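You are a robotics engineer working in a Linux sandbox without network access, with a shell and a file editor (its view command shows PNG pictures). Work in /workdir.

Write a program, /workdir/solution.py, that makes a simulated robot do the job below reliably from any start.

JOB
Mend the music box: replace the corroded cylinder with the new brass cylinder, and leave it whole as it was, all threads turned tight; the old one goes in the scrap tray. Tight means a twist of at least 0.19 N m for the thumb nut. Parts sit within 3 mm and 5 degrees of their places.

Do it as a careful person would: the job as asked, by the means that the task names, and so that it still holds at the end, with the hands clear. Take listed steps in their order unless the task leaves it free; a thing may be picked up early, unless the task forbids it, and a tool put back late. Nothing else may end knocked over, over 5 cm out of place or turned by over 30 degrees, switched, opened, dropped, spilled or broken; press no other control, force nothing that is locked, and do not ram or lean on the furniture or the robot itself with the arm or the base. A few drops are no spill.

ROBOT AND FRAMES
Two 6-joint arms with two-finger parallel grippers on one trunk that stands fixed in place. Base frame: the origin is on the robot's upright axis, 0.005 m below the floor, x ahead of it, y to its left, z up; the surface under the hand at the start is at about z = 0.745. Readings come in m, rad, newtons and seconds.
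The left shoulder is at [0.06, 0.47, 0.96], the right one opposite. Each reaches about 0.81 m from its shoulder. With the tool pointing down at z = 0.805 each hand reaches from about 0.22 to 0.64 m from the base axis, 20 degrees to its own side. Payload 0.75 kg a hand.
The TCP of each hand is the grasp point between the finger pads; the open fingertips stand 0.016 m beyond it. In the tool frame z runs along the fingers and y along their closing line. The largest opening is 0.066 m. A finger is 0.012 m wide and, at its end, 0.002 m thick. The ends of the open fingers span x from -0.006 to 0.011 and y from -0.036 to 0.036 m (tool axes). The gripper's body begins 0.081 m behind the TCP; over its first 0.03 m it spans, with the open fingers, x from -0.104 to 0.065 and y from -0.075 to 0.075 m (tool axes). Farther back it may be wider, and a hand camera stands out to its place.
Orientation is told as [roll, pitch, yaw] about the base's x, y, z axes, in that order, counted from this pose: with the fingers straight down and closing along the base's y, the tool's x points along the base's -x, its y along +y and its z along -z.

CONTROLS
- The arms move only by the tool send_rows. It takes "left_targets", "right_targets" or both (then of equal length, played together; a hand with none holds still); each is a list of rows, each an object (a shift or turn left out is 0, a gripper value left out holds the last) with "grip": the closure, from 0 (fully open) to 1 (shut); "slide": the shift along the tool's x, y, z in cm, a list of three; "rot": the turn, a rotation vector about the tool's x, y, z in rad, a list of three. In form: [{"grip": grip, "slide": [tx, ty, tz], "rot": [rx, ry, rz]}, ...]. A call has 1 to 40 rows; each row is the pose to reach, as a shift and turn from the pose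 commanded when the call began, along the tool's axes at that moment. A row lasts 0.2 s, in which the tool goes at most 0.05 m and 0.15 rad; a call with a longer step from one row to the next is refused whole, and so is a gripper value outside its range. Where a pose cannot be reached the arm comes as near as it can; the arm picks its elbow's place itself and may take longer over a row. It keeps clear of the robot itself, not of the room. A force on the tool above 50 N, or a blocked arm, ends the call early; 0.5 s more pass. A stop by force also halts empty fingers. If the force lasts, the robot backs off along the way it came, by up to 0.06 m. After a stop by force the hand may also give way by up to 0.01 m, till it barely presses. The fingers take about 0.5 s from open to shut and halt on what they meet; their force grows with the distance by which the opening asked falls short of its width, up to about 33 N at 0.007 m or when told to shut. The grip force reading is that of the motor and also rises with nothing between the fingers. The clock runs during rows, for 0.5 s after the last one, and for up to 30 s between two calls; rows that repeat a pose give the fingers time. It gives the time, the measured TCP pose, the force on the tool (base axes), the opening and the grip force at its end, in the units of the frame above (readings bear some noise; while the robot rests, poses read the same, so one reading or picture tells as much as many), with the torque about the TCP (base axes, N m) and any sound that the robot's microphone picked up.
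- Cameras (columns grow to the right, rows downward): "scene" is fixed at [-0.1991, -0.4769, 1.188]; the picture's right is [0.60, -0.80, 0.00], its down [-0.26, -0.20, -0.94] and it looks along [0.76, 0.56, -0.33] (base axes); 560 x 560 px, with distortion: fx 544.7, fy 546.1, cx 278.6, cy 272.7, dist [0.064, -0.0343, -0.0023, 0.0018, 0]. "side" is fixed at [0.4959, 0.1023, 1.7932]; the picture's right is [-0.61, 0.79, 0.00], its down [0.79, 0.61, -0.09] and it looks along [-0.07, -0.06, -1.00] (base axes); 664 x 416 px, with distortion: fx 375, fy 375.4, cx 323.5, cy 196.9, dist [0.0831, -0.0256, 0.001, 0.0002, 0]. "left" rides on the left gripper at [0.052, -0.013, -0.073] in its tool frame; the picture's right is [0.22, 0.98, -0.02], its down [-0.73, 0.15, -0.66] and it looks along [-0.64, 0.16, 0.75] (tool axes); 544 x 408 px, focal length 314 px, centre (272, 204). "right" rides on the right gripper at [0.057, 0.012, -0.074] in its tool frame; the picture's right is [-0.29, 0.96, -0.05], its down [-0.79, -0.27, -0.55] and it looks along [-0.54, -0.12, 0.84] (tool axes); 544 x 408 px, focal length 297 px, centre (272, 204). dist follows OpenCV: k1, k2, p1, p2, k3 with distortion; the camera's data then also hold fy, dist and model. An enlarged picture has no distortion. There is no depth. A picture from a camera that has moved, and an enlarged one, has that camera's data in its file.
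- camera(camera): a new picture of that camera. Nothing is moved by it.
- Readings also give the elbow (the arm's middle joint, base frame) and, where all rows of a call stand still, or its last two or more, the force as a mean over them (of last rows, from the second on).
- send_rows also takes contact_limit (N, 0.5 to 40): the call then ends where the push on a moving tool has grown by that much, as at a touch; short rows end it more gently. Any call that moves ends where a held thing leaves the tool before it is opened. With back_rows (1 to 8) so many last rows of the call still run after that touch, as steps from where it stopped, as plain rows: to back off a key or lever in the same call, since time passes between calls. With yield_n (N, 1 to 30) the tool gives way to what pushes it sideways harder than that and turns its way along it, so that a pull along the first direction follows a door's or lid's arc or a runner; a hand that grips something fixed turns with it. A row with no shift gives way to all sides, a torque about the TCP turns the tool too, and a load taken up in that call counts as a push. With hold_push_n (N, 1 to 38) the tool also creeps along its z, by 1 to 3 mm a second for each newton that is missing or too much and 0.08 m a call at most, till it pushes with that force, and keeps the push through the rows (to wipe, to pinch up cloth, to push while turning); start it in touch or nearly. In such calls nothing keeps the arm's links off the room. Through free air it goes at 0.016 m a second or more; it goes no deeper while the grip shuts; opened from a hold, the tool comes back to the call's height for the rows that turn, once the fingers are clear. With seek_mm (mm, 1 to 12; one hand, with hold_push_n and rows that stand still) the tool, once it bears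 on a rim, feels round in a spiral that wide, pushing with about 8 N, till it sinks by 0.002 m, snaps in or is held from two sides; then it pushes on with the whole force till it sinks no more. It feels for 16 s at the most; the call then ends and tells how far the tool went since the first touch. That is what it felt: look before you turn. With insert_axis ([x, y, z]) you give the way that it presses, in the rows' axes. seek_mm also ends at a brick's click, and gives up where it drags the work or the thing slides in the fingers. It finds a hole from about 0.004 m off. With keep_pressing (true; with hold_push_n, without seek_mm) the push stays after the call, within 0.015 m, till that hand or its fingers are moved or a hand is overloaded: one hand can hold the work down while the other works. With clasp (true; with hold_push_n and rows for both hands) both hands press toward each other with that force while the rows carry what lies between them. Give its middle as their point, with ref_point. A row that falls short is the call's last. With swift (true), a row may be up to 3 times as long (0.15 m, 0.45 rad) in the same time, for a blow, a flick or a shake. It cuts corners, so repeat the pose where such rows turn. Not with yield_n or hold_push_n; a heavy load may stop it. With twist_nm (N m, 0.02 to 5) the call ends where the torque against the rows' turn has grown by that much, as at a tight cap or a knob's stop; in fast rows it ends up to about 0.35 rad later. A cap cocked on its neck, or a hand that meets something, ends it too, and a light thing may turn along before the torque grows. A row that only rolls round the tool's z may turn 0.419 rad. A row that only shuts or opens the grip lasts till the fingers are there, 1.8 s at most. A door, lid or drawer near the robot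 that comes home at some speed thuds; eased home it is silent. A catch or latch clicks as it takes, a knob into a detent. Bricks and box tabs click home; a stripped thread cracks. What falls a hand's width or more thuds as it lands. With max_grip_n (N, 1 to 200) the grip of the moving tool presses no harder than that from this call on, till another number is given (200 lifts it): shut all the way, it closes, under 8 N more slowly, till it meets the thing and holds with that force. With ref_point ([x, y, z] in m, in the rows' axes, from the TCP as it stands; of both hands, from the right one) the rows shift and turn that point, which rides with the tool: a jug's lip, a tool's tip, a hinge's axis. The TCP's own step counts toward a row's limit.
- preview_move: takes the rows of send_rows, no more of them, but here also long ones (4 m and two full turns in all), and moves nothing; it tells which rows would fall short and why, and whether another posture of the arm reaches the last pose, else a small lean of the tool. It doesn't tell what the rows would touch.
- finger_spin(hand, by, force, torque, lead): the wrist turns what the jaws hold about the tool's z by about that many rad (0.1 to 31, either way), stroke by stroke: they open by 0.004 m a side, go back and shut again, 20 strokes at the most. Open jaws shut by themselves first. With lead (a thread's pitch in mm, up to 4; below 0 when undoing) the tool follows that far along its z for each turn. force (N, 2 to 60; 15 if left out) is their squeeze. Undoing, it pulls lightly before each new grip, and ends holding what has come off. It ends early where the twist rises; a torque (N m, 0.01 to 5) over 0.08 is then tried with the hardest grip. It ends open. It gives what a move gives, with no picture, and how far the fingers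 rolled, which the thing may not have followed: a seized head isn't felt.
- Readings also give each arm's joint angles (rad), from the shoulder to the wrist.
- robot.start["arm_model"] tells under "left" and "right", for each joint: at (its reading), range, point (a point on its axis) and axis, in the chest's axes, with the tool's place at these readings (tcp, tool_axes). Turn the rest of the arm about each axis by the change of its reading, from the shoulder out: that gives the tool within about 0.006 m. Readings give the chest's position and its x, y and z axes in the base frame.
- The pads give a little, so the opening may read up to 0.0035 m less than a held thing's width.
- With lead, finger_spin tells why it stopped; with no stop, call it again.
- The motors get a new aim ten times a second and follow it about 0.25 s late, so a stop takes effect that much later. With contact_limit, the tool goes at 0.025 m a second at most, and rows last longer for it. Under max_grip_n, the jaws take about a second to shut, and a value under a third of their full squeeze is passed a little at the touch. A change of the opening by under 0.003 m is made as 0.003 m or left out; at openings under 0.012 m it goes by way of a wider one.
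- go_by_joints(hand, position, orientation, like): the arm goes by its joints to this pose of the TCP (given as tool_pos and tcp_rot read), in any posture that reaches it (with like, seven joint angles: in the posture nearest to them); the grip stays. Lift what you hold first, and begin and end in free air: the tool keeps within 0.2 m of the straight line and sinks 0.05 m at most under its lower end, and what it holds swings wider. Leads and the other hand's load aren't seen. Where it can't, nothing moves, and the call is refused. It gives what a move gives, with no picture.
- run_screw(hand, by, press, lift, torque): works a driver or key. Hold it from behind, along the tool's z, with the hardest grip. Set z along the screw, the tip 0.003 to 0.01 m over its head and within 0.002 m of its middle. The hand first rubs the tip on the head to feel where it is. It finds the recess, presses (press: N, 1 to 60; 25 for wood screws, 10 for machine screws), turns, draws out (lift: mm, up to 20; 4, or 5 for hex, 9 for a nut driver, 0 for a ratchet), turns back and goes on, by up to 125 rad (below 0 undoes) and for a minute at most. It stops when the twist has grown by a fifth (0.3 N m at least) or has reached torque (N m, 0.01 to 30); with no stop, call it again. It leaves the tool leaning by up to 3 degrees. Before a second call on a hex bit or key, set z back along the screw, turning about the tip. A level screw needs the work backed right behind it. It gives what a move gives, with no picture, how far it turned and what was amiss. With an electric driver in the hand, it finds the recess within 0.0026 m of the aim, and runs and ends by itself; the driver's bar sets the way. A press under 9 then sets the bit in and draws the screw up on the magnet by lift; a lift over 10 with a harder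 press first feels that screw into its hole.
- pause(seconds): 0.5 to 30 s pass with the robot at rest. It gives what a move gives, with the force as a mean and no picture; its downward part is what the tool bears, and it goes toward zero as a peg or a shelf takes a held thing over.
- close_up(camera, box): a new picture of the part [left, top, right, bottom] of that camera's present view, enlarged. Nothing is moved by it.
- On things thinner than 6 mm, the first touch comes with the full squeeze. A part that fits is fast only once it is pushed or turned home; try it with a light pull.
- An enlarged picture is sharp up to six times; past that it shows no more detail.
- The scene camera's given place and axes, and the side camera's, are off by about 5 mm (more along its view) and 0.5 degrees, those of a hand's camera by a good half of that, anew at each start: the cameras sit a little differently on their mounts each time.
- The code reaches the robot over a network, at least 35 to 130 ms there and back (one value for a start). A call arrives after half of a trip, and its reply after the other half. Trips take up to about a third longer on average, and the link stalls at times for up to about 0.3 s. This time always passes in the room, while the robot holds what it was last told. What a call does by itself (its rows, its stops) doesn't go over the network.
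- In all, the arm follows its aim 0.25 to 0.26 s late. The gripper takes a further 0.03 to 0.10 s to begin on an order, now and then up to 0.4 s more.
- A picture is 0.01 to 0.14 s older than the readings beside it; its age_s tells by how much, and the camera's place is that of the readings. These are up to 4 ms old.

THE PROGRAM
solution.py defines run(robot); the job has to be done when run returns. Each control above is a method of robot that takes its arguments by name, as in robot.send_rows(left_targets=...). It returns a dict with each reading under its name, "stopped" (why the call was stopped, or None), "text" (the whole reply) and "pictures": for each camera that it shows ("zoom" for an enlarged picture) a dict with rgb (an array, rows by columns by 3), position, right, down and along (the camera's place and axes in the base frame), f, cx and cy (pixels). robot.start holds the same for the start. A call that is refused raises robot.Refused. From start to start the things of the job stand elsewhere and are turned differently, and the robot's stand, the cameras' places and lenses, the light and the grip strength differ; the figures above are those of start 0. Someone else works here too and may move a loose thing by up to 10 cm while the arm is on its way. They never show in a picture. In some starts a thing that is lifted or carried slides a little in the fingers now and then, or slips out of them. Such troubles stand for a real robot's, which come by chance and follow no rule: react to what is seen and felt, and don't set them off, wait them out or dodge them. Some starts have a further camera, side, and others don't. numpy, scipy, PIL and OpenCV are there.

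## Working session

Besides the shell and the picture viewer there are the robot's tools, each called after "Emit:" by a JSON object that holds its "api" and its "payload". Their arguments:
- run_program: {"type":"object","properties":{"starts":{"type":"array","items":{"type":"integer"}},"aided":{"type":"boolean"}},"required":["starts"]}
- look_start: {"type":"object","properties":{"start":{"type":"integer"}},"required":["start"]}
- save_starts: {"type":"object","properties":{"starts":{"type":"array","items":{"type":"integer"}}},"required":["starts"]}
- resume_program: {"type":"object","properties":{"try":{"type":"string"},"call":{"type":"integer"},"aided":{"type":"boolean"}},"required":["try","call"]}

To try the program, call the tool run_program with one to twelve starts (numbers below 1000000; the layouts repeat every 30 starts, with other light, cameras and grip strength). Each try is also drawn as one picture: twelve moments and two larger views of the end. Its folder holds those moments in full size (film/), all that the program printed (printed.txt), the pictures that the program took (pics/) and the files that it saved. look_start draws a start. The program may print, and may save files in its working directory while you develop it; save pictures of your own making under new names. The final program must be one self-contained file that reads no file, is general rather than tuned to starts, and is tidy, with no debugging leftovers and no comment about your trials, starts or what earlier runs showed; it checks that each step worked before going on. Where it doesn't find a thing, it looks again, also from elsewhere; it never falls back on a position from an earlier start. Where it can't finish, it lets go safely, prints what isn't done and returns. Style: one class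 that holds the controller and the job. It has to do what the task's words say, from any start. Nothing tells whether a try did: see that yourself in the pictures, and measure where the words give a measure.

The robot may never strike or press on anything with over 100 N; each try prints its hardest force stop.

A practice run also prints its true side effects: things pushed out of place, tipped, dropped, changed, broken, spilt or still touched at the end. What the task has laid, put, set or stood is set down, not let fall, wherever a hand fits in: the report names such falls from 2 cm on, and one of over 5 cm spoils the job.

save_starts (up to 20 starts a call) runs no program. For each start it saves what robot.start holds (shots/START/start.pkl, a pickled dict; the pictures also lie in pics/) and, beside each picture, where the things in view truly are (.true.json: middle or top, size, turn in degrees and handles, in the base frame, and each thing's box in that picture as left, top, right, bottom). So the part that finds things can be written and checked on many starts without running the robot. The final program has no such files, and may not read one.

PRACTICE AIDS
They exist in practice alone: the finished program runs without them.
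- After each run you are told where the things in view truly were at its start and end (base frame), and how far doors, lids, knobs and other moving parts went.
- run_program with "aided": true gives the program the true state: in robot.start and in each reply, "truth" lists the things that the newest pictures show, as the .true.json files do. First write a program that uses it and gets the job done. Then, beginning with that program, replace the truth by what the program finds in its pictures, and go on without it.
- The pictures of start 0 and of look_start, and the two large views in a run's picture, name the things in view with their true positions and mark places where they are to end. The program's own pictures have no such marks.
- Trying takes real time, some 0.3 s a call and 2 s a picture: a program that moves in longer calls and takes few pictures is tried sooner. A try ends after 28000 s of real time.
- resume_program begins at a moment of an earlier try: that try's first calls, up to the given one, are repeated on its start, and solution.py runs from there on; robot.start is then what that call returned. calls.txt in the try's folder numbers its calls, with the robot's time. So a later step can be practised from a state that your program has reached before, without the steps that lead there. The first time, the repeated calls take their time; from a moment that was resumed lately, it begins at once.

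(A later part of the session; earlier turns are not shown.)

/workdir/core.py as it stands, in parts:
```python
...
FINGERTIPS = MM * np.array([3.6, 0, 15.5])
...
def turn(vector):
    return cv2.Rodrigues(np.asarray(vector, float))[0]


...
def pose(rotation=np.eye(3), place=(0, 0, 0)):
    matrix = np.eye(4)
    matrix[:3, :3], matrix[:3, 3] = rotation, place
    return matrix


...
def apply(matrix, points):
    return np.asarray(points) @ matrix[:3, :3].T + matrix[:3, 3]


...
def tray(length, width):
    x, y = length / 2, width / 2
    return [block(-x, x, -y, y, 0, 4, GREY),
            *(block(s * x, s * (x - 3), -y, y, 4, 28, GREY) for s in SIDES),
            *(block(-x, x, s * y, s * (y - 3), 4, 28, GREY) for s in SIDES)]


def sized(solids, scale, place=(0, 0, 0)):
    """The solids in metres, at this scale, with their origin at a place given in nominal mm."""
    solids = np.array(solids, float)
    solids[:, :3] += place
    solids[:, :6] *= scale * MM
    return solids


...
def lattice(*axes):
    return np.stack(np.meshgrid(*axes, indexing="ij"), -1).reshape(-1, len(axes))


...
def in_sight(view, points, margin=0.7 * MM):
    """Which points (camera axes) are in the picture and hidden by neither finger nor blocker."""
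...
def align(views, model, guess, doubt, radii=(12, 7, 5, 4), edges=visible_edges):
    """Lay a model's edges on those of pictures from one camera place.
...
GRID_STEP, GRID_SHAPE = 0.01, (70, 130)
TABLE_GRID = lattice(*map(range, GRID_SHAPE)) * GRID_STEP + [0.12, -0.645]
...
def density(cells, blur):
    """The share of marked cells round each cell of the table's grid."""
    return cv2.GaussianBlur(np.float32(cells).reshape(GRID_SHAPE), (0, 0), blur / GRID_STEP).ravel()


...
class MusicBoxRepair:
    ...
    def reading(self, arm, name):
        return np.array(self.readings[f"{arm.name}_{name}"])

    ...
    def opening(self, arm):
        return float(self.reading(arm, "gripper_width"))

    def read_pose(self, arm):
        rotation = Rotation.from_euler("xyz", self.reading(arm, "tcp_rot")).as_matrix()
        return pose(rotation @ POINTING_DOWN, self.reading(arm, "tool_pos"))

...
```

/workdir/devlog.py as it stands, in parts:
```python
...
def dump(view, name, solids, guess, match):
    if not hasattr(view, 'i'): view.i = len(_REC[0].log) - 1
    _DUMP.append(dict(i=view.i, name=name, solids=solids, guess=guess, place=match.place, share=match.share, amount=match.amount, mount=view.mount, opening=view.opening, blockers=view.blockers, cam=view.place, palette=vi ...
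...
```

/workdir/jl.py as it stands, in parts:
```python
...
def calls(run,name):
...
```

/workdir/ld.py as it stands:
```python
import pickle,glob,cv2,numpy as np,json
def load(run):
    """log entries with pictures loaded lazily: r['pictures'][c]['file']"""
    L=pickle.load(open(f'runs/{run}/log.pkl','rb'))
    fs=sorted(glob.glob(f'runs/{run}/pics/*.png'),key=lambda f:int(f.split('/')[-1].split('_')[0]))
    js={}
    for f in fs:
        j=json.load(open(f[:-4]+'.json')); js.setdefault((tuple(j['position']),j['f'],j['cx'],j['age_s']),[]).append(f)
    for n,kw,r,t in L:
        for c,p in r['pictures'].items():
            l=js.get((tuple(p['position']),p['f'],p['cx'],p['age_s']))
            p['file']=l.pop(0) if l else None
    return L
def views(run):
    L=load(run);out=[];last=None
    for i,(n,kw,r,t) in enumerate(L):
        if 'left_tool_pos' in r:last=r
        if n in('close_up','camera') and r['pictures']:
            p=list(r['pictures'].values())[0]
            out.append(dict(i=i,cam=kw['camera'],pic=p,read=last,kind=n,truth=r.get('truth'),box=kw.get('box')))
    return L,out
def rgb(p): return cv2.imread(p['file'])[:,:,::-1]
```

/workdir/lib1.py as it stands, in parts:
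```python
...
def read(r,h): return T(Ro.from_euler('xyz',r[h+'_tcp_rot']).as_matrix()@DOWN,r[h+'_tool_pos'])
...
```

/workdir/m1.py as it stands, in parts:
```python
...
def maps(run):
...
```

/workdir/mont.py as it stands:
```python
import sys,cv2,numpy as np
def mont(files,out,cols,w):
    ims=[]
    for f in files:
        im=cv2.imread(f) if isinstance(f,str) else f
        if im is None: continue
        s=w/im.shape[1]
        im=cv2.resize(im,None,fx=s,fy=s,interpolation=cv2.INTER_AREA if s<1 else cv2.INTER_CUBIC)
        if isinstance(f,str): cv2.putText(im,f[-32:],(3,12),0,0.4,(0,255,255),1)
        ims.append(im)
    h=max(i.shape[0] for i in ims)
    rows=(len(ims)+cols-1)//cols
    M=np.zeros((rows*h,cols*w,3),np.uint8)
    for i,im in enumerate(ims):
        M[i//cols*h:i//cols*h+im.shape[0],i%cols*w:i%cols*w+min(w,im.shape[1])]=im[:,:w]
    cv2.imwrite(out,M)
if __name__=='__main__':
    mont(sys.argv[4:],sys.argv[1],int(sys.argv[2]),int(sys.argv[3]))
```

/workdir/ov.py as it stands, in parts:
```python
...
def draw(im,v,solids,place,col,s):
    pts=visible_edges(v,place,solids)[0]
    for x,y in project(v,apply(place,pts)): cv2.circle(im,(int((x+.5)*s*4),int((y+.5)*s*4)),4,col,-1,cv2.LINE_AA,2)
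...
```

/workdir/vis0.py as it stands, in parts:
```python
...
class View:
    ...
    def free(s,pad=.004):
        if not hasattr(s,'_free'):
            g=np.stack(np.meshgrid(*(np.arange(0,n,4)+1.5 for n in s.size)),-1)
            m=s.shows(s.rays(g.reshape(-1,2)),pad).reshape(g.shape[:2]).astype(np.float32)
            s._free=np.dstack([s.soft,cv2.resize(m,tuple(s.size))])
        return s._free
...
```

```bash
cd /workdir && export OMP_NUM_THREADS=1 && python3 tc.py 016_start66 right 784 800 | cut -c1-170; grep -n "STEP" runs/016_start68/out.txt | tail -3; for s in 60 61 62 63 64 65 66 67 68 69 70 71; do echo $s $(grep "settle" runs/016_start$s/out.txt | awk '{n++; s+=$2; if($2>=12)b++; if($2>=19)c++} END{printf "n %d mean %.1f >=12: %d  19: %d", n, s/n, b, c}'); done; cat jl.py
```

```text
784  2 rz-0.00 w26.7 pos   0.0   0.0   0.0 cmd  -1.1   3.2   7.0 lag   5 -11  -3  -3   4   6 f   2.2   2.4   2.5 tz 0.00 
785  2 rz-0.01 w26.7 pos  -0.1   0.3  -3.3 cmd  -0.5   4.7   4.5 lag   7 -12  -1  -8  -5   7 f  -2.0  -1.9   4.3 tz 0.01 
786  2 rz 0.00 w26.7 pos   0.1   0.5  -3.4 cmd  -0.7   5.1   1.9 lag   9  -9   1 -11 -11   9 f  -8.6 -11.5   7.1 tz 0.00 
787  2 rz 0.00 w26.5 pos   0.4   1.4  -3.7 cmd  -1.0   5.4  -0.6 lag   7  -9   8  -3 -17   2 f  -9.9 -11.4   7.4 tz-0.01 
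788  2 rz 0.01 w26.5 pos   0.2   1.6  -4.5 cmd   0.6   3.4  -2.8 lag   1  -8  14   4 -19  -3 f  -5.2  -5.9   8.2 tz 0.04 
789  1 rz-0.00 w26.5 pos   0.2   1.6  -4.6 cmd   2.5   5.4   7.3 lag   2 -17  -4  -2  -2   3 f  -4.3  -5.1   3.4 tz-0.03 
791  1 rz-0.00 w26.5 pos   0.2   1.6  -4.6 cmd   2.7   5.1   7.4 lag   1 -17  -4  -1  -2   2 f  -4.5  -5.0   3.0 tz-0.01 
792  1 rz-0.00 w42.1 pos   4.1   0.5  -3.6 cmd   2.7   5.1   7.4 lag   7 -17  -3  -1   3   7 f  -1.0  -1.4   1.0 tz-0.01 
793  8 rz-0.01 w42.4 pos   4.3   0.0  24.6 cmd   7.8   5.9  53.8 lag   4 -45  -8  -5   0   9 f  -0.4   0.0  -4.3 tz 0.00 
794  8 rz-0.01 w42.4 pos   4.9   0.0  90.7 cmd   5.9   3.2 121.2 lag   5 -47  -7  -8   2   4 f  -0.2  -0.3  -5.4 tz-0.03 
795  0 rz 0.00 w42.4 pos -92.2 -522.4 239.5 cmd -94.9 -522.9 244.2 lag  -3 -21   3  -2   2  -8 f   7.0  -2.1   3.0 tz 0.01 
796  0 rz 0.00 w42.4 pos -92.4 -522.4 239.5 cmd -94.9 -522.9 244.2 lag  -1 -19   3  -2   2  -6 f   6.9  -0.7   2.6 tz-0.02 
797  0 rz 0.00 w42.4 pos -92.4 -522.5 239.5 cmd -94.9 -522.9 244.2 lag  -1 -19   3  -2   2  -6 f   7.2  -1.9   2.2 tz-0.03 
798  0 rz 0.00 w42.4 pos -92.4 -522.5 239.5 cmd -94.9 -522.9 244.2 lag  -1 -19   3  -2   2  -6 f   7.3  -1.0   2.9 tz-0.03 
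828:STEP fasten left thumb nut @ 1282
858:STEP fasten left thumb nut @ 1328
893:STEP fasten right thumb nut @ 1382
60 n 77 mean 2.6 >=12: 0 19: 0
61 n 60 mean 2.1 >=12: 0 19: 0
62 n 80 mean 2.1 >=12: 0 19: 0
63 n 65 mean 2.4 >=12: 0 19: 0
64 n 83 mean 3.6 >=12: 0 19: 0
65 n 60 mean 2.4 >=12: 0 19: 0
66 n 76 mean 2.7 >=12: 0 19: 0
67 n 39 mean 2.3 >=12: 0 19: 0
68 n 69 mean 5.0 >=12: 9 19: 4
69 n 78 mean 2.5 >=12: 0 19: 0
70 n 66 mean 2.9 >=12: 0 19: 0
71 n 100 mean 4.1 >=12: 1 19: 0
"""joint-level replay: calls(run,name) -> list of dict(i,q0,q1,c0,cs (row commands),dt,r,kw)"""
from core import *
import pickle,sys,os
def calls(run,name):
    fn=f'runs/{run}/jl_{name}.pkl'
    if os.path.exists(fn): return pickle.load(open(fn,'rb'))
    L=pickle.load(open(f'runs/{run}/log.pkl','rb'))
    j=MusicBoxRepair(SimpleNamespace(start=L[0][2]));a=getattr(j,name);out=[];q0=j.angles(a);t0=0;c0=q0;ok=False
    for i,(n,kw,r,t) in enumerate(L):
        if name+'_tool_pos' not in r: continue
        j.readings=r;rows=kw.get(name+'_targets') or [];q1=inverse(a,j.read_pose(a));q1=j.angles(a)
        if n=='go_by_joints' and kw['hand']==name:
            a.command=pose(Rotation.from_euler('xyz',kw['orientation']).as_matrix()@POINTING_DOWN,kw['position']);c0=inverse(a,a.command);ok=True
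        if rows:
            C=[a.command@pose(turn(w.get('rot',[0,0,0])),np.array(w.get('slide',[0,0,0]))/100) for w in rows];a.command=C[-1]
            cs=np.array([inverse(a,c) for c in C])
            stop=bool(r['stopped'] or 'out of reach' in r['text'])
            out.append(dict(i=i,q0=q0,q1=q1,c0=c0,cs=cs,dt=r['t']-t0,stop=stop,ok=ok,w=r[name+'_gripper_width'],gf=r[name+'_gripper_force'],lev=levers(a,q1),J=forward(a,q1)[1],f=np.r_[r[name+'_contact_force'],r[name+'_wrist_torque']]))
            c0=cs[-1]
            if stop:a.command=j.read_pose(a);c0=q1
        q0=q1;t0=r['t']
    pickle.dump(out,open(fn,'wb'));return out
if __name__=='__main__':
    C=calls(sys.argv[1],sys.argv[2]);js=[int(c) for c in sys.argv[5]]
    print('     lead0 dcmd dq lead1')
    for c in C:
        if int(sys.argv[3])<=c['i']<int(sys.argv[4]):
            tau=-c['J'].T@c['f']
            print('%3d %2d'%(c['i'],len(c['cs'])),' | '.join('%3.0f %4.0f %4.0f %3.0f t%4.1f'%(*(1e3*x[k] for x in(c['c0']-c['q0'],c['cs'][-1]-c['c0'],c['q1']-c['q0'],c['cs'][-1]-c['q1'])),tau[k]) for k in js))
```

```bash
cd /workdir && export OMP_NUM_THREADS=1 && cat > sl3.py <<'EOF'
"""in-hand pose (fingertips in part axes) at each sight while held"""
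import pickle,sys
from core import *
for run in sys.argv[1:]:
    L=pickle.load(open(f'runs/{run}/log.pkl','rb'));D=pickle.load(open(f'runs/{run}/dump.pkl','rb'));print(run);last=None;line=''
    for d in D:
        if d['i']<0 or d['name'] in('box','scrap tray'): continue
        cam=L[d['i']][1]['camera'];r=next(L[k][2] for k in range(d['i'],0,-1) if 'left_tool_pos' in L[k][2])
        T=inv(d['mount']@d['place']);p=apply(T,FINGERTIPS)*1e3
        if r[cam+'_gripper_force']>20 and norm(p)<70:
            if last!=d['name']: line+='\n  %d %s'%(d['i'],d['name'][:5])
            if len(line.split('\n')[-1])<130: line+=' (%.1f %.1f %.1f|%.0f)'%(*p,np.degrees(np.arcsin(T[2,0])))
            last=d['name']
        else: last=None
    print(line[1:])
EOF
python3 sl3.py 016_start66 016_start67 016_start68; python3 tc.py 016_start68 left 885 905 | cut -c1-170; grep -n "STEP fasten left" runs/016_start68/out.txt | head -1
```

```text
016_start66
  277 left  (-0.6 -0.5 11.0|-11) (-0.8 -0.7 11.3|-11)
  568 right (0.4 -0.8 11.5|-17) (0.5 -1.0 11.7|-17)
  627 bridg (-0.1 38.6 8.3|17) (0.8 38.7 10.9|18)
  671 corro (0.2 0.5 -2.6|11)
  696 corro (-0.2 0.6 -3.2|12)
  720 corro (1.3 0.1 -5.0|12) (1.4 0.1 -5.2|12)
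  768 brass (0.8 0.2 -4.3|11) (1.7 0.1 -4.9|11) (1.8 -0.0 -4.9|12) (2.0 0.0 -5.0|12)
  823 brass (-0.9 0.7 -4.9|11) (-0.5 0.7 -4.7|11) (-0.6 0.7 -4.6|11) (-0.7 0.7 -4.6|12)
  864 bridg (0.6 38.7 10.1|18) (-1.6 38.7 13.2|16) (-1.8 38.7 13.2|17) (-1.7 39.0 13.9|17)
  909 left  (0.1 -0.2 13.0|-12) (0.1 -0.1 12.9|-12) (0.1 -0.1 12.9|-12) (0.3 0.1 12.8|-12)
  1260 right (-0.9 -1.8 9.7|-11) (-1.0 -1.9 9.8|-11) (-1.0 -1.9 9.8|-11) (-0.8 -1.7 9.6|-11)
016_start67
  350 left  (-0.5 -1.0 13.0|-12) (-0.4 -0.8 12.6|-10)
  575 right (0.1 -0.1 12.2|-11) (0.0 -0.2 12.1|-11)
  628 bridg (-0.3 39.4 9.5|17) (1.1 39.2 10.1|18)
  674 corro (0.1 0.7 -4.4|5) (-0.1 0.6 -4.5|5)
  718 brass (-0.5 0.1 -5.3|12) (-0.5 0.0 -5.1|11) (-0.5 -0.0 -5.1|11) (-0.5 0.0 -5.1|12)
  765 bridg (-0.3 39.1 9.4|18)
016_start68
  279 left  (0.3 -0.1 12.3|-10) (0.1 -0.3 13.8|-10)
  468 right (-0.2 -0.8 12.4|-12) (-0.2 -0.8 12.4|-11)
  521 bridg (0.0 38.6 8.8|-12) (0.3 38.6 8.8|-12)
  573 corro (-18.7 0.8 -3.7|12) (-18.5 0.4 -3.7|11)
  636 brass (-1.1 0.3 -5.5|-1) (-0.0 0.3 -5.6|-1) (0.2 0.1 -6.0|-1) (0.5 0.1 -6.2|-1)
  677 bridg (-0.3 39.6 9.4|-11) (-0.1 39.5 9.5|-11) (0.1 39.5 9.6|-11) (0.0 39.9 9.4|-12) (0.2 39.8 9.4|-13) (0.3 39.6 9.6|-13)
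  756 left  (-1.4 -0.3 8.1|-11) (-1.8 -0.4 8.5|-10) (-1.8 -0.4 8.5|-10) (-1.7 -0.4 8.4|-10) (-1.8 -0.4 8.5|-9) (-1.9 -0.4 8.4|-9) (-1.9 -0.4 8.5|-9)
  1392 right (0.3 -0.1 12.0|-11) (0.3 0.2 12.5|-11) (0.2 0.2 12.5|-11) (0.3 -0.0 12.4|-11)
885  3 rz 0.20 w22.6 pos   0.0   0.0   0.0 cmd   1.9  -4.7  19.1 lag   5 -40  11 -14 -13  -1 f   6.0 -11.7   2.9 tz 0.10 
886  3 rz 0.19 w22.9 pos   0.2  -0.4   0.0 cmd   2.7  -4.6  18.9 lag   5 -44  19 -17 -22   5 f   4.3  -8.0   4.2 tz 0.05 
887  3 rz 0.19 w22.9 pos   0.4  -0.5  -0.2 cmd   3.0  -4.7  18.5 lag   4 -39  10 -14 -15   8 f   4.2  -7.5   4.4 tz 0.07 
888  3 rz 0.19 w22.6 pos   0.5  -0.7  -0.3 cmd   4.1  -4.5  18.5 lag   0 -38   9 -10 -15   4 f   3.8  -8.3   3.8 tz 0.06 
889  3 rz 0.20 w22.6 pos   0.5  -0.9  -0.6 cmd   4.2  -4.9  18.4 lag  -0 -39  12  -9 -18   5 f   4.0  -6.4   3.5 tz 0.01 
890  3 rz 0.20 w22.6 pos   0.5  -1.1  -0.7 cmd   4.3  -5.2  18.5 lag   0 -37   4  -9 -10   1 f   1.9  -5.4   4.3 tz 0.02 
891  3 rz 0.20 w22.6 pos   0.5  -1.3  -0.7 cmd   4.4  -5.5  18.5 lag   1 -37   6 -10 -13   3 f   3.6  -5.3   4.0 tz 0.02 
892  3 rz 0.20 w22.6 pos   0.2  -1.8  -0.6 cmd   4.3  -5.8  18.6 lag  -0 -37   5  -6 -13   1 f   3.1  -2.3   2.0 tz 0.00 
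893  3 rz 0.20 w22.6 pos   0.0  -2.0  -0.6 cmd   4.2  -6.0  18.3 lag   0 -35   1 -10  -9   7 f   3.6  -4.2   5.5 tz-0.03 
894  3 rz 0.20 w22.6 pos  -0.2  -2.3  -0.5 cmd   3.4  -5.3   6.3 lag  -0 -10  -6  -7  -8   6 f -10.0  16.2  10.1 tz-0.02 
895  3 rz 0.20 w22.6 pos  -0.3  -2.5  -0.5 cmd   3.1  -5.4   6.4 lag  -1 -10  -2  -6 -12   3 f  -8.8  15.7   9.4 tz 0.03 
896  3 rz 0.20 w22.9 pos  -0.5  -2.5  -0.4 cmd   2.7  -5.5   6.6 lag   1  -9  -5 -10  -6   7 f  -9.4  16.5   7.6 tz 0.02 
897  3 rz 0.20 w22.6 pos  -0.8  -2.5  -0.3 cmd   2.4  -5.4   6.7 lag   1 -10  -8  -8  -3   2 f  -8.8  14.1   8.5 tz 0.06 
898  3 rz 0.20 w22.9 pos  -1.0  -2.5  -0.4 cmd   2.0  -5.2   6.8 lag   2 -11  -5  -7  -6  -1 f  -9.6  14.4   8.9 tz 0.04 
899  3 rz 0.20 w22.9 pos  -1.3  -2.4  -0.3 cmd   1.1  -5.3   6.9 lag   3 -11  -4  -6  -7  -7 f  -8.9  14.0   7.7 tz 0.06 
900  3 rz 0.20 w22.9 pos  -1.5  -2.3  -0.3 cmd   0.5  -4.8   6.6 lag   4 -15   2 -11 -10  -6 f -10.5  16.2   7.7 tz 0.12 
901  3 rz 0.20 w22.9 pos  -1.6  -2.0  -0.2 cmd  -0.5  -4.8   6.7 lag   7 -13   1 -13  -9  -6 f  -9.5  15.7   7.4 tz 0.10 
902  3 rz 0.20 w22.9 pos  -1.8  -1.7  -0.2 cmd  -0.8  -4.3   6.7 lag   6 -15   5 -14 -11   2 f  -8.5  14.5   5.2 tz 0.07 
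903  2 rz 0.10 w22.6 pos  -1.8  -1.5  -0.3 cmd  -0.9  -4.1   6.7 lag   6 -17   5 -14 -11  -2 f  -9.8  15.2   4.8 tz 0.12 
904  1 rz-0.01 w22.6 pos  -1.9  -1.3  -0.2 cmd  -1.0  -4.5   9.9 lag   4 -18  -2  -4  -1   1 f  -9.1  13.4   2.7 tz 0.05 
480:STEP fasten left thumb nut @ 729
```

```bash
cd /workdir && export OMP_NUM_THREADS=1 && python3 tc.py 016_start68 left 760 783 | cut -c1-150; python3 - <<'EOF'
import sys
sys.argv=['x']
from jl import *
# per start/arm: shoulder & elbow lead at the end of calls in which the joint moved up / down, divided by lever
for s in range(60,72):
    line=''
    for name in('left','right'):
        C=[c for c in calls(f'016_start{s}',name) if c['ok'] and not c['stop'] and c['gf']<5 and len(c['cs'])>=3]
        for k in(1,2):
            r=[]
            for sg in(1,-1):
                v=[((c['cs'][-1]-c['q1'])[k]/c['lev'][k]) for c in C if sg*(c['cs'][-1]-c['cs'][-3])[k]*np.sign(c['lev'][k])>0.004 and sg*(c['q1']-c['q0'])[k]*np.sign(c['lev'][k])>0.015 and abs(c['lev'][k])>0.2]
                r.append(np.median(v)*1e3 if v else np.nan)
            line+='  %s%d up %3.0f dn %3.0f'%(name[0],k,*r)
    print(s,line)
EOF
```

```text
761  6 rz-0.01 w23.4 pos   0.0   0.0   0.0 cmd   5.9   2.1   8.3 lag  -6 -19   6 -16  -5   5 f   0.0  -0.3   4.1 tz 0.04 
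763  2 rz 0.00 w23.4 pos   2.2   1.6   1.2 cmd   8.6  -1.5  23.0 lag  -2 -36  -6 -13  -2   7 f  -3.0   5.6  -2.9 tz-0.01 
764  2 rz 0.01 w23.4 pos   3.6   2.0   1.5 cmd   6.8  -1.4  24.5 lag   4 -45   6 -19  -6  10 f   5.8  -8.2  -2.1 tz-0.04 
765  2 rz-0.00 w23.4 pos   1.8   1.0   1.7 cmd   5.6  -3.0  29.8 lag   1 -49  -3  -9   6  -1 f   3.9  -5.3  -4.6 tz-0.01 
766  2 rz 0.00 w23.4 pos   3.2  -0.1   5.1 cmd   7.1  -3.5  32.2 lag   2 -51   4 -20  -3   6 f   6.8 -10.1  -2.8 tz 0.00 
767  2 rz-0.01 w23.4 pos   1.8  -0.4   7.0 cmd   5.9  -2.4  32.3 lag  -3 -50   5  -6  -3  -3 f   7.4 -13.2  -3.2 tz 0.01 
768  2 rz-0.00 w23.4 pos   0.5   1.4   1.6 cmd   5.5  -1.1  14.1 lag  -1 -17 -10 -14   2   5 f  -3.8   6.6   0.8 tz-0.03 
769  2 rz 0.01 w23.4 pos   3.1   1.4   0.6 cmd   5.9  -1.4  21.3 lag   4 -39   0 -20   1   6 f   6.9  -8.8  -0.6 tz 0.01 
770  2 rz-0.01 w23.4 pos   0.8   1.5   0.4 cmd   4.6  -2.7  25.8 lag   1 -45  -3 -11   2   1 f   1.4  -1.2  -3.9 tz-0.01 
771  2 rz 0.02 w23.4 pos   2.0   2.0   0.6 cmd   6.4  -2.9  29.1 lag   4 -53   1 -19  -7   1 f   2.2  -4.1  -3.9 tz 0.03 
772  2 rz-0.02 w23.4 pos   0.6   0.6   4.3 cmd   7.6  -3.9  35.5 lag  -3 -52  -7 -12   1   4 f  -0.2   0.1  -5.5 tz 0.02 
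773  2 rz 0.01 w23.4 pos   3.2  -0.3   7.5 cmd   6.8  -3.8  34.3 lag   3 -51   6 -20  -7  10 f   8.9 -13.4  -2.4 tz 0.01 
774  2 rz-0.00 w23.4 pos   0.9   0.7   4.4 cmd   5.1  -0.2  18.3 lag  -3 -25   0  -8  -1   1 f  -2.1   1.5  -0.3 tz 0.01 
775  2 rz-0.00 w23.4 pos   0.8   1.3   4.3 cmd   6.3  -0.6  19.5 lag  -1 -26  -1 -13  -5   6 f  -4.2   6.9  -0.3 tz-0.05 
776  2 rz 0.00 w23.1 pos   1.3   0.5   4.9 cmd   7.9  -2.8  22.8 lag  -5 -26 -10  -7  -3  -1 f  -5.5   7.6  -0.1 tz 0.02 
777  2 rz 0.01 w23.1 pos   2.5  -0.3   4.1 cmd   5.0  -2.2  22.8 lag   6 -36   4 -24  -2  11 f   5.6  -8.0  -0.7 tz-0.04 
778  2 rz 0.00 w23.1 pos   2.4   2.0   0.6 cmd   5.9  -1.0  14.1 lag   5 -20 -10 -21   6  10 f  -6.5  10.5  -0.6 tz 0.04 
779  2 rz-0.00 w23.1 pos   0.5   1.2   1.6 cmd   5.1  -2.7  23.1 lag   1 -35 -10 -14   4   5 f  -1.1   1.5  -2.4 tz-0.02 
780  2 rz 0.00 w23.1 pos   3.9   0.5   2.0 cmd   6.3  -1.5  21.1 lag   5 -40   7 -21  -4  10 f   5.6  -8.4  -0.7 tz 0.03 
781  2 rz-0.01 w23.1 pos   2.5   0.5   0.9 cmd   4.4  -0.9  21.3 lag   1 -43  10  -8  -3   1 f   4.2  -5.7  -2.8 tz 0.01 
782  2 rz-0.00 w23.1 pos   0.2   1.4   0.4 cmd   4.5   1.3  24.1 lag  -4 -50  10  -8  -2   1 f   6.9 -10.7  -3.4 tz 0.01 
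60   l1 up  70 dn  11  l2 up  51 dn  -3  r1 up  67 dn  10  r2 up  52 dn  -2
61   l1 up  68 dn   7  l2 up  50 dn  10  r1 up  71 dn  10  r2 up  49 dn   3
62   l1 up  67 dn   9  l2 up  64 dn   1  r1 up  69 dn  12  r2 up  62 dn   0
63   l1 up  71 dn  12  l2 up  54 dn  -4  r1 up  72 dn  11  r2 up  49 dn  -3
64   l1 up  65 dn  11  l2 up  51 dn  16  r1 up  71 dn  10  r2 up  57 dn   5
65   l1 up  65 dn   7  l2 up  60 dn  -0  r1 up  70 dn  10  r2 up  56 dn   8
66   l1 up  69 dn  15  l2 up  45 dn  -2  r1 up  68 dn   9  r2 up  58 dn  -9
67   l1 up  67 dn   7  l2 up  59 dn   7  r1 up  65 dn  10  r2 up  52 dn  -0
68   l1 up  85 dn  17  l2 up  49 dn -17  r1 up  72 dn  13  r2 up  43 dn  -4
69   l1 up  64 dn   9  l2 up  57 dn   4  r1 up  73 dn  12  r2 up  57 dn  -2
70   l1 up  69 dn   8  l2 up  51 dn  12  r1 up  68 dn   8  r2 up  57 dn   4
71   l1 up  71 dn   7  l2 up  58 dn   2  r1 up  75 dn  11  r2 up  49 dn   3
```

```bash
cd /workdir && export OMP_NUM_THREADS=1 && cat > tw.py <<'EOF'
import sys,re
txt=open(f'runs/{sys.argv[1]}/out.txt').read().split('STEP fasten '+sys.argv[2],1)[1]
if sys.argv[2]=='left': txt=txt.split('STEP fasten right')[0]
k=0 if sys.argv[2]=='left' else 1
out=[];cur=''
for l in txt.split('\n'):
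    if l.startswith('   T'):
        n=re.findall(r'thumb\(([^)]*)\)',l);b=re.findall(r'music\(([^)]*)\)',l)
        out.append(cur);cur='box %s nut %s |'%(b[0].split()[1] if b else '',' / '.join(x.split(',')[2][:-3] for x in (n[k:k+1] if len(n)>1 else n)))
    elif 'twist' in l: cur+=' %d'%round(float(l.split()[2])*100)
    elif 'tight' in l: cur+='  <<'+l[14:]
out.append(cur)
print('\n'.join(out[-int(sys.argv[3]):]))
EOF
python3 tw.py 016_start62 right 26; echo; python3 tw.py 016_start62 left 5; echo;  python3 tw.py 016_start69 left 7; echo; python3 tw.py 016_start69 right 4; echo; python3 tw.py 016_start61 right 4; echo; python3 tw.py 016_start70 right 7
```

```text
box y-103 nut 837 y95 | 14 20 25 14 26 12 -3 11 3 11  << drag 0.04 reached 0.16 height -0.4 12
box y-103 nut 837 y95 |
box y-103 nut 837 y95 |
box y-103 nut 837 y95 | 37
box y-103 nut 837 y94 | 20 18 20 20 17 7 17 22 3 8  << drag 0.08 reached 0.12 height -0.7 12
box y-103 nut 837 y94 | 34
box y-103 nut 837 y93 | 19 18 24 13 15 23 15 25 12 13  << drag 0.08 reached 0.10 height -0.6 12
box y-103 nut 837 y93 | 38
box y-103 nut 837 y92 | 22 19 18 20 17 13 21 18 12 10  << drag 0.08 reached 0.11 height -0.6 12
box y-103 nut 837 y92 | 34
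box y-103 nut 837 y91 | 19 19 15 25 23 17 18 21 20 15  << drag 0.08 reached 0.15 height -0.6 12
box y-103 nut 837 y90 |
box y-103 nut 837 y90 |
box y-103 nut 837 y90 | 39
box y-103 nut 837 y90 | 18 29 18 28 20 21 16 17 21 22  << drag 0.08 reached 0.13 height -0.7 12
box y-103 nut 837 y89 | 49
box y-103 nut 837 y88 | 20 26 32 23 24 28 16 28 21 22  << drag 0.08 reached 0.18 height -0.5 12
box y-103 nut 837 y87 |
box y-103 nut 837 y87 |
box y-103 nut 837 y87 | 51
box y-103 nut 837 y87 | 18 24 30 38 25 27 26 18 26 25  << drag 0.08 reached 0.22 height -0.6 12
box y-103 nut 837 y85 |
box y-103 nut 837 y85 |
box y-103 nut 837 y85 | 56
box y-103 nut 837 y85 | 23 33 44 39 33 31 28 31 31 26  << drag 0.08 reached 0.31 height -0.7 12
box y-103 nut 837 y83 |

box y-103 nut 838 y-136 | 9 12 3 4 0 9 0 0 6 6 8 6 6 13 6 10 9 10
box y-103 nut 838 y21 | 10 6 5 4 5 6 4 1 3 15 18 36
box y-103 nut 837 y-101 | 30 35 32 30 29 30 28 21 16 22  << drag 0.06 reached 0.26 height -0.0 12
box y-103 nut 837 y-103 |
box y-103 nut 837 y-103 |

box y-87 nut 833 y86 | 27 27 24 24 19 27 19 17 21 14  << drag 0.06 reached 0.21 height -0.1 12
box y-88 nut 833 y84 |
box y-88 nut 833 y84 |
box y-88 nut 833 y84 | 23
box y-88 nut 833 y81 | 34 37 37 41 33 34 34 30 26 18  << drag 0.08 reached 0.29 height 0.0 12
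box y-88 nut 833 y77 |
box y-88 nut 833 y77 |

box y-89 nut 834 y-134 | 10 17 5 6 5 3 8 3 4 -4 4 1 1 4 6 5 7 9 10 9
box y-89 nut 833 y-3 | 12 14 9 11 6 0 6 4 -1 -4 11 17 37
box y-89 nut 833 y-137 | 22 34 31 26 30 24 21 17 20 16  << drag 0.05 reached 0.26 height -0.2 12
box y-89 nut 833 y-138 |

box y-107 nut 820 y21 | 10 9 16 4 10 3 2 -1 -1 5 2 1 -2 3 5 2 10 7 15 13
box y-107 nut 819 y155 | 12 10 12 0 5 2 3 -4 0 -2 1 0 2 3 5 13 26
box y-107 nut 819 y-38 | 14 16 17 20 21 27 32 33 37 33 29 32 35 28  << drag 0.05 reached 0.28 height -0.6 16
box y-107 nut 819 y-49 |

box y-33 nut 834 y57 | 13 11 14 6 4 8 4 6 5 1 8 13 34
box y-33 nut 834 y-80 | 18 31 34 26 29 27 28 27 27 22  << drag 0.06 reached 0.25 height 0.0 12
box y-33 nut 834 y-82 |
box y-33 nut 834 y-82 |
box y-33 nut 834 y-82 | 48
box y-33 nut 834 y-85 | 24 36 37 45 43  << drag 0.08 reached 0.35 height -0.3 7
box y-33 nut 834 y-86 |
```

```bash
cd /workdir && export OMP_NUM_THREADS=1 && awk '/search scrap/{f=1} /STEP/{if(f)exit} f' runs/016_start65/out.txt | grep -v "   T " | head -36; grep -h "see scrap" runs/016*/out.txt | awk '{printf "%s ",$5}'
```

```text
   search scrap tray @ 86
   sighting 1.64 [471.5 137.4 739.2|-0.4 -0.3 1.8]
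   sighting 0.92 [475.6 30.7 732.4|-2.1 0.8 -177.8]
   sighting 0.42 [307.2 415.8 743.7|1.4 -0.0 -104.7]
   sighting 0.41 [335.0 525.2 727.7|-0.0 0.2 -143.6]
   see scrap tray q 0.28 n 109 [0.7 -11.3 2.2|-0.4 0.0 -0.5]
   see scrap tray q 0.22 n 58 [-2.6 -2.1 1.0|0.1 0.0 -1.0]
   see scrap tray q 0.32 n 108 [-1.1 -7.7 9.4|0.0 0.2 0.5]
   see scrap tray q 0.10 n 37 [-2.5 0.5 -1.2|0.0 -0.0 0.5]
Trouble: the scrap tray isn't to be found
!  @ 122 take_off left thumb nut
   search scrap tray @ 125
   sighting 1.09 [468.7 25.6 739.2|-0.0 0.9 -177.7]
   sighting 0.81 [466.4 138.3 747.5|-1.4 -0.9 -178.3]
   sighting 0.48 [282.5 458.6 738.9|-0.0 0.0 -137.4]
   sighting 0.46 [546.1 -15.2 719.7|0.5 -0.0 -88.3]
   see scrap tray q 0.36 n 61 [-4.6 -13.3 2.5|0.0 0.1 -1.2]
   see scrap tray q 0.27 n 108 [2.6 6.2 9.5|0.8 -0.2 -0.8]
   see scrap tray q 0.12 n 40 [-0.4 -0.1 -1.6|-0.0 -0.0 -0.1]
   see scrap tray q 0.36 n 112 [-87.3 0.9 -9.0|0.6 0.4 -0.1]
Trouble: the scrap tray isn't to be found
!  @ 161 take_off left thumb nut
   search scrap tray @ 164
   sighting 0.92 [471.1 35.0 735.9|-1.6 0.5 -178.3]
   sighting 0.49 [570.2 -18.0 688.8|-1.1 0.9 -88.7]
   sighting 0.48 [565.5 135.0 688.4|-0.4 1.4 -88.1]
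   sighting 0.46 [346.9 496.7 714.2|0.2 0.2 -104.0]
   see scrap tray q 0.19 n 59 [-3.7 -2.2 2.8|0.1 0.1 -0.6]
   see scrap tray q 0.18 n 45 [-69.6 -6.3 15.6|1.0 0.3 0.1]
   see scrap tray q 0.51 n 109 [35.7 -27.3 17.9|0.5 0.9 -0.3]
   learn right q 0.67 n 316 [-0.2 1.3 1.1|0.2 -0.5 -0.1] chi 1.2 [ 0.4061 -0.181   0.7362 -2.6086  1.0022] 
   see left thumb nut q 0.63 n 35 [0.2 0.3 0.5|-0.1 0.3 -0.0]
0.58 0.58 0.54 0.62 0.54 0.59 0.55 0.58 0.62 0.62 0.61 0.63 0.55 0.57 0.55 0.56 0.60 0.60 0.56 0.58 0.28 0.22 0.32 0.10 0.36 0.27 0.12 0.36 0.19 0.18 0.51 0.57 0.54 0.61 0.56 0.56 0.60 0.60 0.56 0.54 0.58 0.58 0.58 0.59 0.58 0.56 0.54 0.62 0.60 0.58 0.64 0.58 0.60 0.59 0.51 0.58 0.59 0.55 0.49 0.56 
```

```bash
cd /workdir && export OMP_NUM_THREADS=1 && grep -n "STEP fasten right\|strokes" runs/016_start62/out.txt | tail -6; python3 tw.py 016_start62 right 29 | head -4; python3 tc.py 016_start62 right 1706 1735 | cut -c1-150; tail -32 runs/016_start62/out.txt | grep twist
```

```text
1232:STEP fasten right thumb nut @ 1616
1233:strokes right thumb nut right lean 0.20 swing 1.95
1284:STEP fasten right thumb nut @ 1673
1285:strokes right thumb nut right lean 0.20 swing 1.95
1314:STEP fasten right thumb nut @ 1705
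1315:strokes right thumb nut right lean 0.20 swing 1.95
box y-103 nut 839 y-76 | 9 11 6 10 3 4 2 1 3 1 -1 4 0 8 7 1 13 11 2 10
box y-103 nut 838 y63 | 9 13 2 0 6 1 4 7 -4 0 6 -1 1 5 1 7 9 9 12 9
box y-103 nut 838 y-165 | 12 8 10 6 0 -7 1 11 18 41
box y-103 nut 837 y95 | 14 20 25 14 26 12 -3 11 3 11  << drag 0.04 reached 0.16 height -0.4 12
1706 10 rz-0.53 w44.0 pos   0.0   0.0   0.0 cmd   2.6   3.9   8.3 lag  -1  -4 -21   7  10  -4 f  -7.8  -6.8  -1.4 tz 0.03 
1707  3 rz-0.01 w44.0 pos   0.9   1.1 -27.0 cmd  -0.7   4.2 -23.6 lag   5  -8  -0   4  -3  -8 f   2.0   1.7   2.4 tz 0.03 
1709  9 rz-0.00 w44.0 pos   0.4   2.7 -58.3 cmd  -1.0   4.7 -55.2 lag   5 -10   3   4  -4  -7 f   0.5   2.0   3.1 tz 0.03 
1710  2 rz-0.01 w44.0 pos   0.8   1.9 -59.6 cmd   1.7   5.5 -43.4 lag   4 -36   2   0  -2  -7 f   5.3   4.6  -2.0 tz-0.07 
1712  2 rz 0.01 w44.0 pos   0.5   1.0 -61.4 cmd   0.7   3.0 -56.8 lag   3  -9  -3   1   1   2 f  -2.6  -1.7   1.6 tz-0.05 
1713  2 rz-0.00 w44.0 pos   0.3   0.5 -61.0 cmd   2.1   5.6 -52.3 lag   5 -14 -10   2  -3  -0 f  -1.5  -2.2   0.7 tz 0.00 
1714  2 rz 0.00 w44.0 pos   0.7   1.2 -60.5 cmd   1.5   6.3 -53.4 lag   6  -9 -12   3   2  -1 f  -7.1  -8.4   0.2 tz-0.07 
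1715  1 rz-0.00 w25.7 pos   0.7   1.5 -60.6 cmd   1.5   6.3 -53.4 lag   4  -9 -12   3   4  -1 f  -5.0  -4.9   0.4 tz 0.03 
1716  3 rz 0.20 w26.0 pos   1.4   0.9 -60.3 cmd   3.3   4.4 -46.4 lag   0 -29  -1   9  -1  58 f   8.2   7.5   0.1 tz 0.56 
1717  1 rz-0.06 w26.0 pos   1.4   0.9 -60.4 cmd   3.8   3.6 -48.2 lag   0 -24  -3   2   0  -0 f   4.9   5.4   0.0 tz 0.12 
1718  1 rz 0.00 w42.2 pos   2.0   0.6 -60.3 cmd   3.8   3.6 -48.2 lag   1 -24  -3   1   0   5 f   4.8   4.7  -0.4 tz 0.03 
1719 14 rz 1.46 w42.2 pos   0.3   2.9 -57.5 cmd   1.4   7.2 -41.9 lag   5 -32   1  -3  -5   8 f   7.7   7.2  -1.5 tz 0.00 
1721  2 rz 0.01 w42.2 pos   0.7   2.2 -58.6 cmd   1.7   4.3 -53.4 lag   1  -8  -3   1   0   4 f   1.5   2.0   2.4 tz-0.02 
1722  1 rz-0.00 w25.7 pos   0.5   2.3 -58.7 cmd   1.7   4.3 -53.4 lag   0  -8  -3   1   0   2 f  -1.4  -0.9   2.5 tz 0.02 
1723  2 rz 0.02 w25.7 pos   0.9   2.3 -58.8 cmd   2.3   3.9 -60.7 lag   1   3   4  -4 -17  29 f  -3.7  -5.1  17.0 tz 0.23 
1724  2 rz 0.02 w26.0 pos   0.8   2.5 -58.9 cmd   1.2   4.8 -60.8 lag   3   4  -1   1 -13  40 f  -3.0  -5.5  18.1 tz 0.33 
1725  2 rz 0.02 w26.0 pos   0.8   2.6 -58.9 cmd   2.8   6.7 -58.8 lag   3   4  -7  -3 -15  53 f  -7.9  -9.6  14.0 tz 0.44 
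1726  2 rz 0.02 w26.0 pos   1.1   3.1 -58.8 cmd   2.0   5.9 -59.8 lag   1   3  -2   4 -14  38 f  -3.0  -4.1  13.1 tz 0.39 
1727  2 rz 0.03 w26.0 pos   1.2   3.3 -59.2 cmd   2.5   4.2 -60.7 lag  -1   5  -2  -1  -6  39 f  -3.9  -3.5  14.0 tz 0.33 
1728  2 rz 0.02 w26.4 pos   1.3   3.6 -59.2 cmd   2.7   6.8 -58.9 lag   2   5  -7   3  -7  36 f  -5.5  -7.9  12.2 tz 0.31 
1729  2 rz 0.03 w26.4 pos   1.5   4.0 -59.2 cmd   2.6   6.2 -59.5 lag  -1   5  -5   3  -5  31 f  -4.2  -5.0  12.9 tz 0.28 
1730  2 rz 0.03 w26.4 pos   1.5   4.1 -59.2 cmd   2.5   4.2 -60.4 lag  -1   5  -2  -0  -1  40 f  -1.8  -1.7  11.4 tz 0.31 
1731  2 rz 0.02 w26.4 pos   1.6   4.5 -59.2 cmd   1.2   5.2 -60.8 lag  -0   3  -1   4  -3  30 f  -0.1  -0.7   9.3 tz 0.31 
1732  2 rz 0.03 w26.4 pos   1.7   4.3 -59.3 cmd   2.2   3.6 -61.2 lag  -2   3   1   1  -2  31 f  -4.2  -2.7  10.0 tz 0.26 
1733  1 rz-0.03 w26.4 pos   1.7   4.4 -59.3 cmd   3.8   6.1 -52.5 lag  -1 -13  -3   3  -2  -1 f   1.6   1.5   3.5 tz 0.10 
1734  1 rz-0.00 w41.5 pos   2.0   4.2 -59.2 cmd   3.8   6.1 -52.5 lag  -1 -13  -3   4  -2  -4 f   1.7   2.3   2.1 tz-0.05 
      twist 1.75 0.56 fz 0 w 26.0 [-1.1 1.1 -1.1|-0.6 0.4 -3.1]
      twist 0.27 0.23 fz 17 w 25.7 [-0.2 0.3 -0.3|-0.1 0.3 -1.4]
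      twist 0.25 0.33 fz 18 w 26.0 [-0.2 0.2 -0.1|-0.0 0.7 -2.2]
      twist 0.22 0.44 fz 14 w 26.0 [-0.2 0.1 -0.1|0.1 0.7 -2.8]
      twist 0.20 0.39 fz 13 w 26.0 [-0.5 -0.3 -0.1|0.1 0.8 -2.3]
      twist 0.17 0.33 fz 14 w 26.0 [-0.6 -0.5 0.3|-0.2 0.8 -2.0]
      twist 0.15 0.31 fz 12 w 26.4 [-0.8 -0.7 0.4|-0.1 1.0 -2.1]
      twist 0.12 0.28 fz 13 w 26.4 [-1.0 -1.1 0.4|-0.2 1.0 -1.9]
      twist 0.10 0.31 fz 11 w 26.4 [-1.0 -1.1 0.4|-0.1 0.8 -2.3]
      twist 0.08 0.31 fz 9 w 26.4 [-1.2 -1.4 0.5|-0.0 1.0 -2.0]
      twist 0.05 0.26 fz 10 w 26.4 [-1.2 -1.2 0.6|-0.2 0.9 -1.8]
```

```bash
cd /workdir && export OMP_NUM_THREADS=1 && cat > tq.py <<'EOF'
"""torque about tool z during nut strokes"""
import pickle,sys
from core import *
def strokes(run):
    L=pickle.load(open(f'runs/{run}/log.pkl','rb'));j=MusicBoxRepair(SimpleNamespace(start=L[0][2]));S=[];cur=[]
    for i,(n,kw,r,t) in enumerate(L):
        if n!='send_rows': continue
        a=j.left if 'left_targets' in kw else j.right;j.readings=r;w=kw[a.name+'_targets']
        if r[a.name+'_gripper_force']>20 and 0.02<j.opening(a)<0.028 and len(w)>1 and abs(w[-1]['rot'][2])>0.012 and norm(w[-1]['slide'])<1.5:
            P=j.read_pose(a);T=j.reading(a,'wrist_torque')
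            cur.append((i,w[-1]['rot'][2],T[2],T@P[:3,2]/P[2,2],j.opening(a)*1e3,P[2,2]))
        elif r[a.name+'_gripper_force']<5 and cur: S.append(np.array(cur));cur=[]
    return S
if __name__=='__main__':
  for run in sys.argv[1:]:
    S=strokes(run);free=np.concatenate([s for s in S if len(s)>8 and s[:,1].mean()>0.12 and s[-1,2]<0.17] or [np.zeros((1,6))])
    print(run,'free: base %.3f+-%.3f  tool %.3f+-%.3f max %.2f'%(free[:,2].mean(),free[:,2].std(),free[:,3].mean(),free[:,3].std(),free[:,3].max()))
    if len(sys.argv)<5:
      for s in S:
        if s[:,1].mean()>0 and s[:,3].max()>0.13: print('  ',int(s[0,0]),'fast' if s[:,1].mean()>0.1 else 'slow',' '.join('%d'%round(100*x) for x in s[-16:,3]),'| w',' '.join('%d'%round(10*(x-20)) for x in s[-16:,4]))
EOF
python3 tq.py $(ls runs | grep ^016); python3 tq.py 016_start62 016_start69 016_start61
```

```text
016_start60 free: base 0.047+-0.036  tool -0.026+-0.062 max 0.18
016_start61 free: base 0.056+-0.042  tool 0.016+-0.049 max 0.18
016_start62 free: base 0.055+-0.042  tool 0.007+-0.048 max 0.15
016_start63 free: base 0.052+-0.035  tool 0.021+-0.053 max 0.20
016_start64 free: base 0.000+-0.000  tool 0.000+-0.000 max 0.00
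016_start65 free: base 0.045+-0.045  tool -0.004+-0.052 max 0.13
016_start66 free: base 0.045+-0.036  tool 0.002+-0.044 max 0.14
016_start67 free: base 0.000+-0.000  tool 0.000+-0.000 max 0.00
016_start68 free: base 0.042+-0.039  tool -0.011+-0.046 max 0.11
016_start69 free: base 0.055+-0.039  tool -0.022+-0.057 max 0.13
016_start70 free: base 0.063+-0.035  tool 0.020+-0.033 max 0.15
016_start71 free: base 0.000+-0.000  tool 0.000+-0.000 max 0.00
016_start62 free: base 0.055+-0.042  tool 0.007+-0.048 max 0.15
   1109 fast 6 0 -4 -6 1 0 1 -3 4 6 11 25 | w 64 64 64 64 64 64 64 64 64 64 60 57
   1127 slow 24 34 33 30 25 29 28 19 16 21 | w 60 64 64 64 64 64 64 64 64 64
   1219 fast -3 -1 -4 -4 -2 -3 3 -2 -6 2 -1 3 8 12 11 8 | w 64 64 64 64 64 64 64 64 64 64 64 64 64 64 64 64
   1359 fast -2 -4 -3 -2 -3 -3 -3 -6 -2 -3 1 4 11 8 12 14 | w 64 64 64 64 64 64 64 64 64 64 64 64 64 64 64 64
   1477 fast 6 10 6 5 -5 -13 1 4 12 38 | w 64 64 64 64 64 64 64 64 57 57
   1495 slow 10 20 22 12 27 12 -4 9 1 5 | w 64 64 64 64 64 64 60 60 60 60
   1521 fast 32 | w 64
   1528 slow 14 16 20 19 18 4 16 24 2 4 | w 64 64 64 64 64 64 64 60 60 60
   1544 fast 31 | w 64
   1552 slow 17 15 21 11 11 20 13 26 10 12 | w 64 64 64 64 64 64 64 64 60 60
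   1569 fast 33 | w 64
   1576 slow 22 18 17 22 16 9 19 16 8 6 | w 64 64 64 64 64 64 64 64 64 60
   1593 fast 30 | w 64
   1600 slow 13 18 13 24 22 16 16 24 18 9 | w 64 64 64 64 64 64 64 64 64 64
   1625 fast 36 | w 64
   1633 slow 27 15 27 19 20 15 16 16 21 | w 64 64 64 64 64 64 64 64 64
   1648 fast 43 | w 64
   1657 slow 13 24 29 19 21 27 14 25 19 20 | w 60 60 64 64 64 64 64 64 64 64
   1683 fast 52 | w 64
   1690 slow 22 26 41 23 24 26 17 26 22 | w 60 60 60 64 64 64 64 64 64
   1716 fast 52 | w 60
   1723 slow 23 30 44 40 33 28 27 28 29 22 | w 57 60 60 60 60 64 64 64 64 64
016_start69 free: base 0.055+-0.039  tool -0.022+-0.057 max 0.13
   1170 slow 20 15 17 16 23 15 13 15 7 | w 63 63 63 65 65 65 63 63 63
   1204 slow 20 21 34 35 26 28 28 19 20 18 | w 59 59 59 59 61 61 63 63 63 63
   1496 fast 3 12 -3 -2 -4 -11 -1 -3 -7 -5 6 15 33 | w 63 63 63 63 63 63 63 63 63 63 63 57 57
   1516 slow 33 27 24 24 18 17 14 17 13 | w 63 63 65 65 65 65 63 63 63
016_start61 free: base 0.056+-0.042  tool 0.016+-0.049 max 0.18
   1024 fast 4 10 24 | w 58 58 58
   1036 slow 9 11 26 30 28 35 36 45 41 | w 58 58 58 58 58 58 58 58 58
   1126 fast 6 0 1 1 -4 2 0 -4 -4 -4 4 0 10 11 16 15 | w 58 58 58 58 58 58 58 58 58 58 58 58 58 58 58 58
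   1183 fast -5 1 -2 -2 0 -5 -5 2 1 10 10 10 3 17 7 5 | w 58 58 58 58 58 58 58 58 58 58 58 58 58 58 58 58
   1211 fast 4 1 1 0 0 -1 -1 -1 8 7 -4 0 7 6 14 -2 | w 62 62 62 62 62 62 62 62 62 62 62 62 62 62 62 62
   1265 fast -7 -4 0 -3 -1 0 -9 7 -5 -3 0 -7 9 5 12 18 | w 62 62 62 62 62 62 62 62 62 62 62 62 62 62 62 62
   1292 fast 5 5 -2 -1 -3 3 -2 -3 -10 5 3 -7 12 10 0 14 | w 58 58 58 58 58 58 58 58 58 58 58 58 58 58 58 58
   1322 fast 0 8 -6 -4 4 -2 -7 -1 -3 -6 -8 -10 -6 -8 6 13 | w 62 62 62 62 62 62 62 62 62 62 62 62 62 62 62 62
   1346 slow 10 16 13 23 23 28 32 32 37 34 28 32 36 30 | w 62 62 62 62 62 62 62 62 62 65 65 62 62 62
```

```bash
cd /workdir && export OMP_NUM_THREADS=1 OPENBLAS_NUM_THREADS=1 && cat > g4.py <<'EOF'
from m1 import *
from ov import draw
import core
run='016_start65';L=load(run)
T={t['name']:t for t in L[0][2]['truth']}['scrap tray'];print(T)
d,vs=maps(run)[1];ims=[]
P=pose(turn(Z*np.radians(T['yaw'])),[*T['centre'][:2],d['est'][26]]);S=sized(tray(210,110),1)
possible=(TABLE_GRID[:,0]>0.2)&(lattice(*map(range, GRID_SHAPE)) % 2 == 0).all(1)
k=norm(TABLE_GRID-P[:2,3],axis=1).argmin();print('filter',density(d['bare'],0.08)[k],density(d['pale'],0.04)[k])
for v in vs:
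    v.blockers=[(s,v.place@p) for s,p in d['sur']]
    im=v.rgb[:,:,::-1].copy();m=align([v],S,v.place@P,[0.02, 0.02, 0.03, 0.03, 0.03, 0.3], (9, 6, 4, 3))
    print(round(m.share,2),round(m.amount),in_sight(v,(v.place@P)[None,:3,3]))
    if m.amount>0: draw(im,v,S,v.place@P,(0,0,255),1);draw(im,v,S,m.place,(0,255,0),1)
    ims.append(im)
mont(ims,'v/a.png',3,544)
EOF
python3 g4.py
```

```text
{'name': 'scrap tray', 'centre': [0.53, 0.084, 0.748], 'size': [0.218, 0.106, 0.029], 'yaw': -89.0, 'tilt': 0, 'foot_top_z': [0.734, 0.763]}
filter 0.47014293 0.7594741
0.59 24 [False]
0.42 74 [ True]
0.4 69 [ True]
0.53 20 [False]
0.53 87 [ True]
0.46 87 [ True]
```

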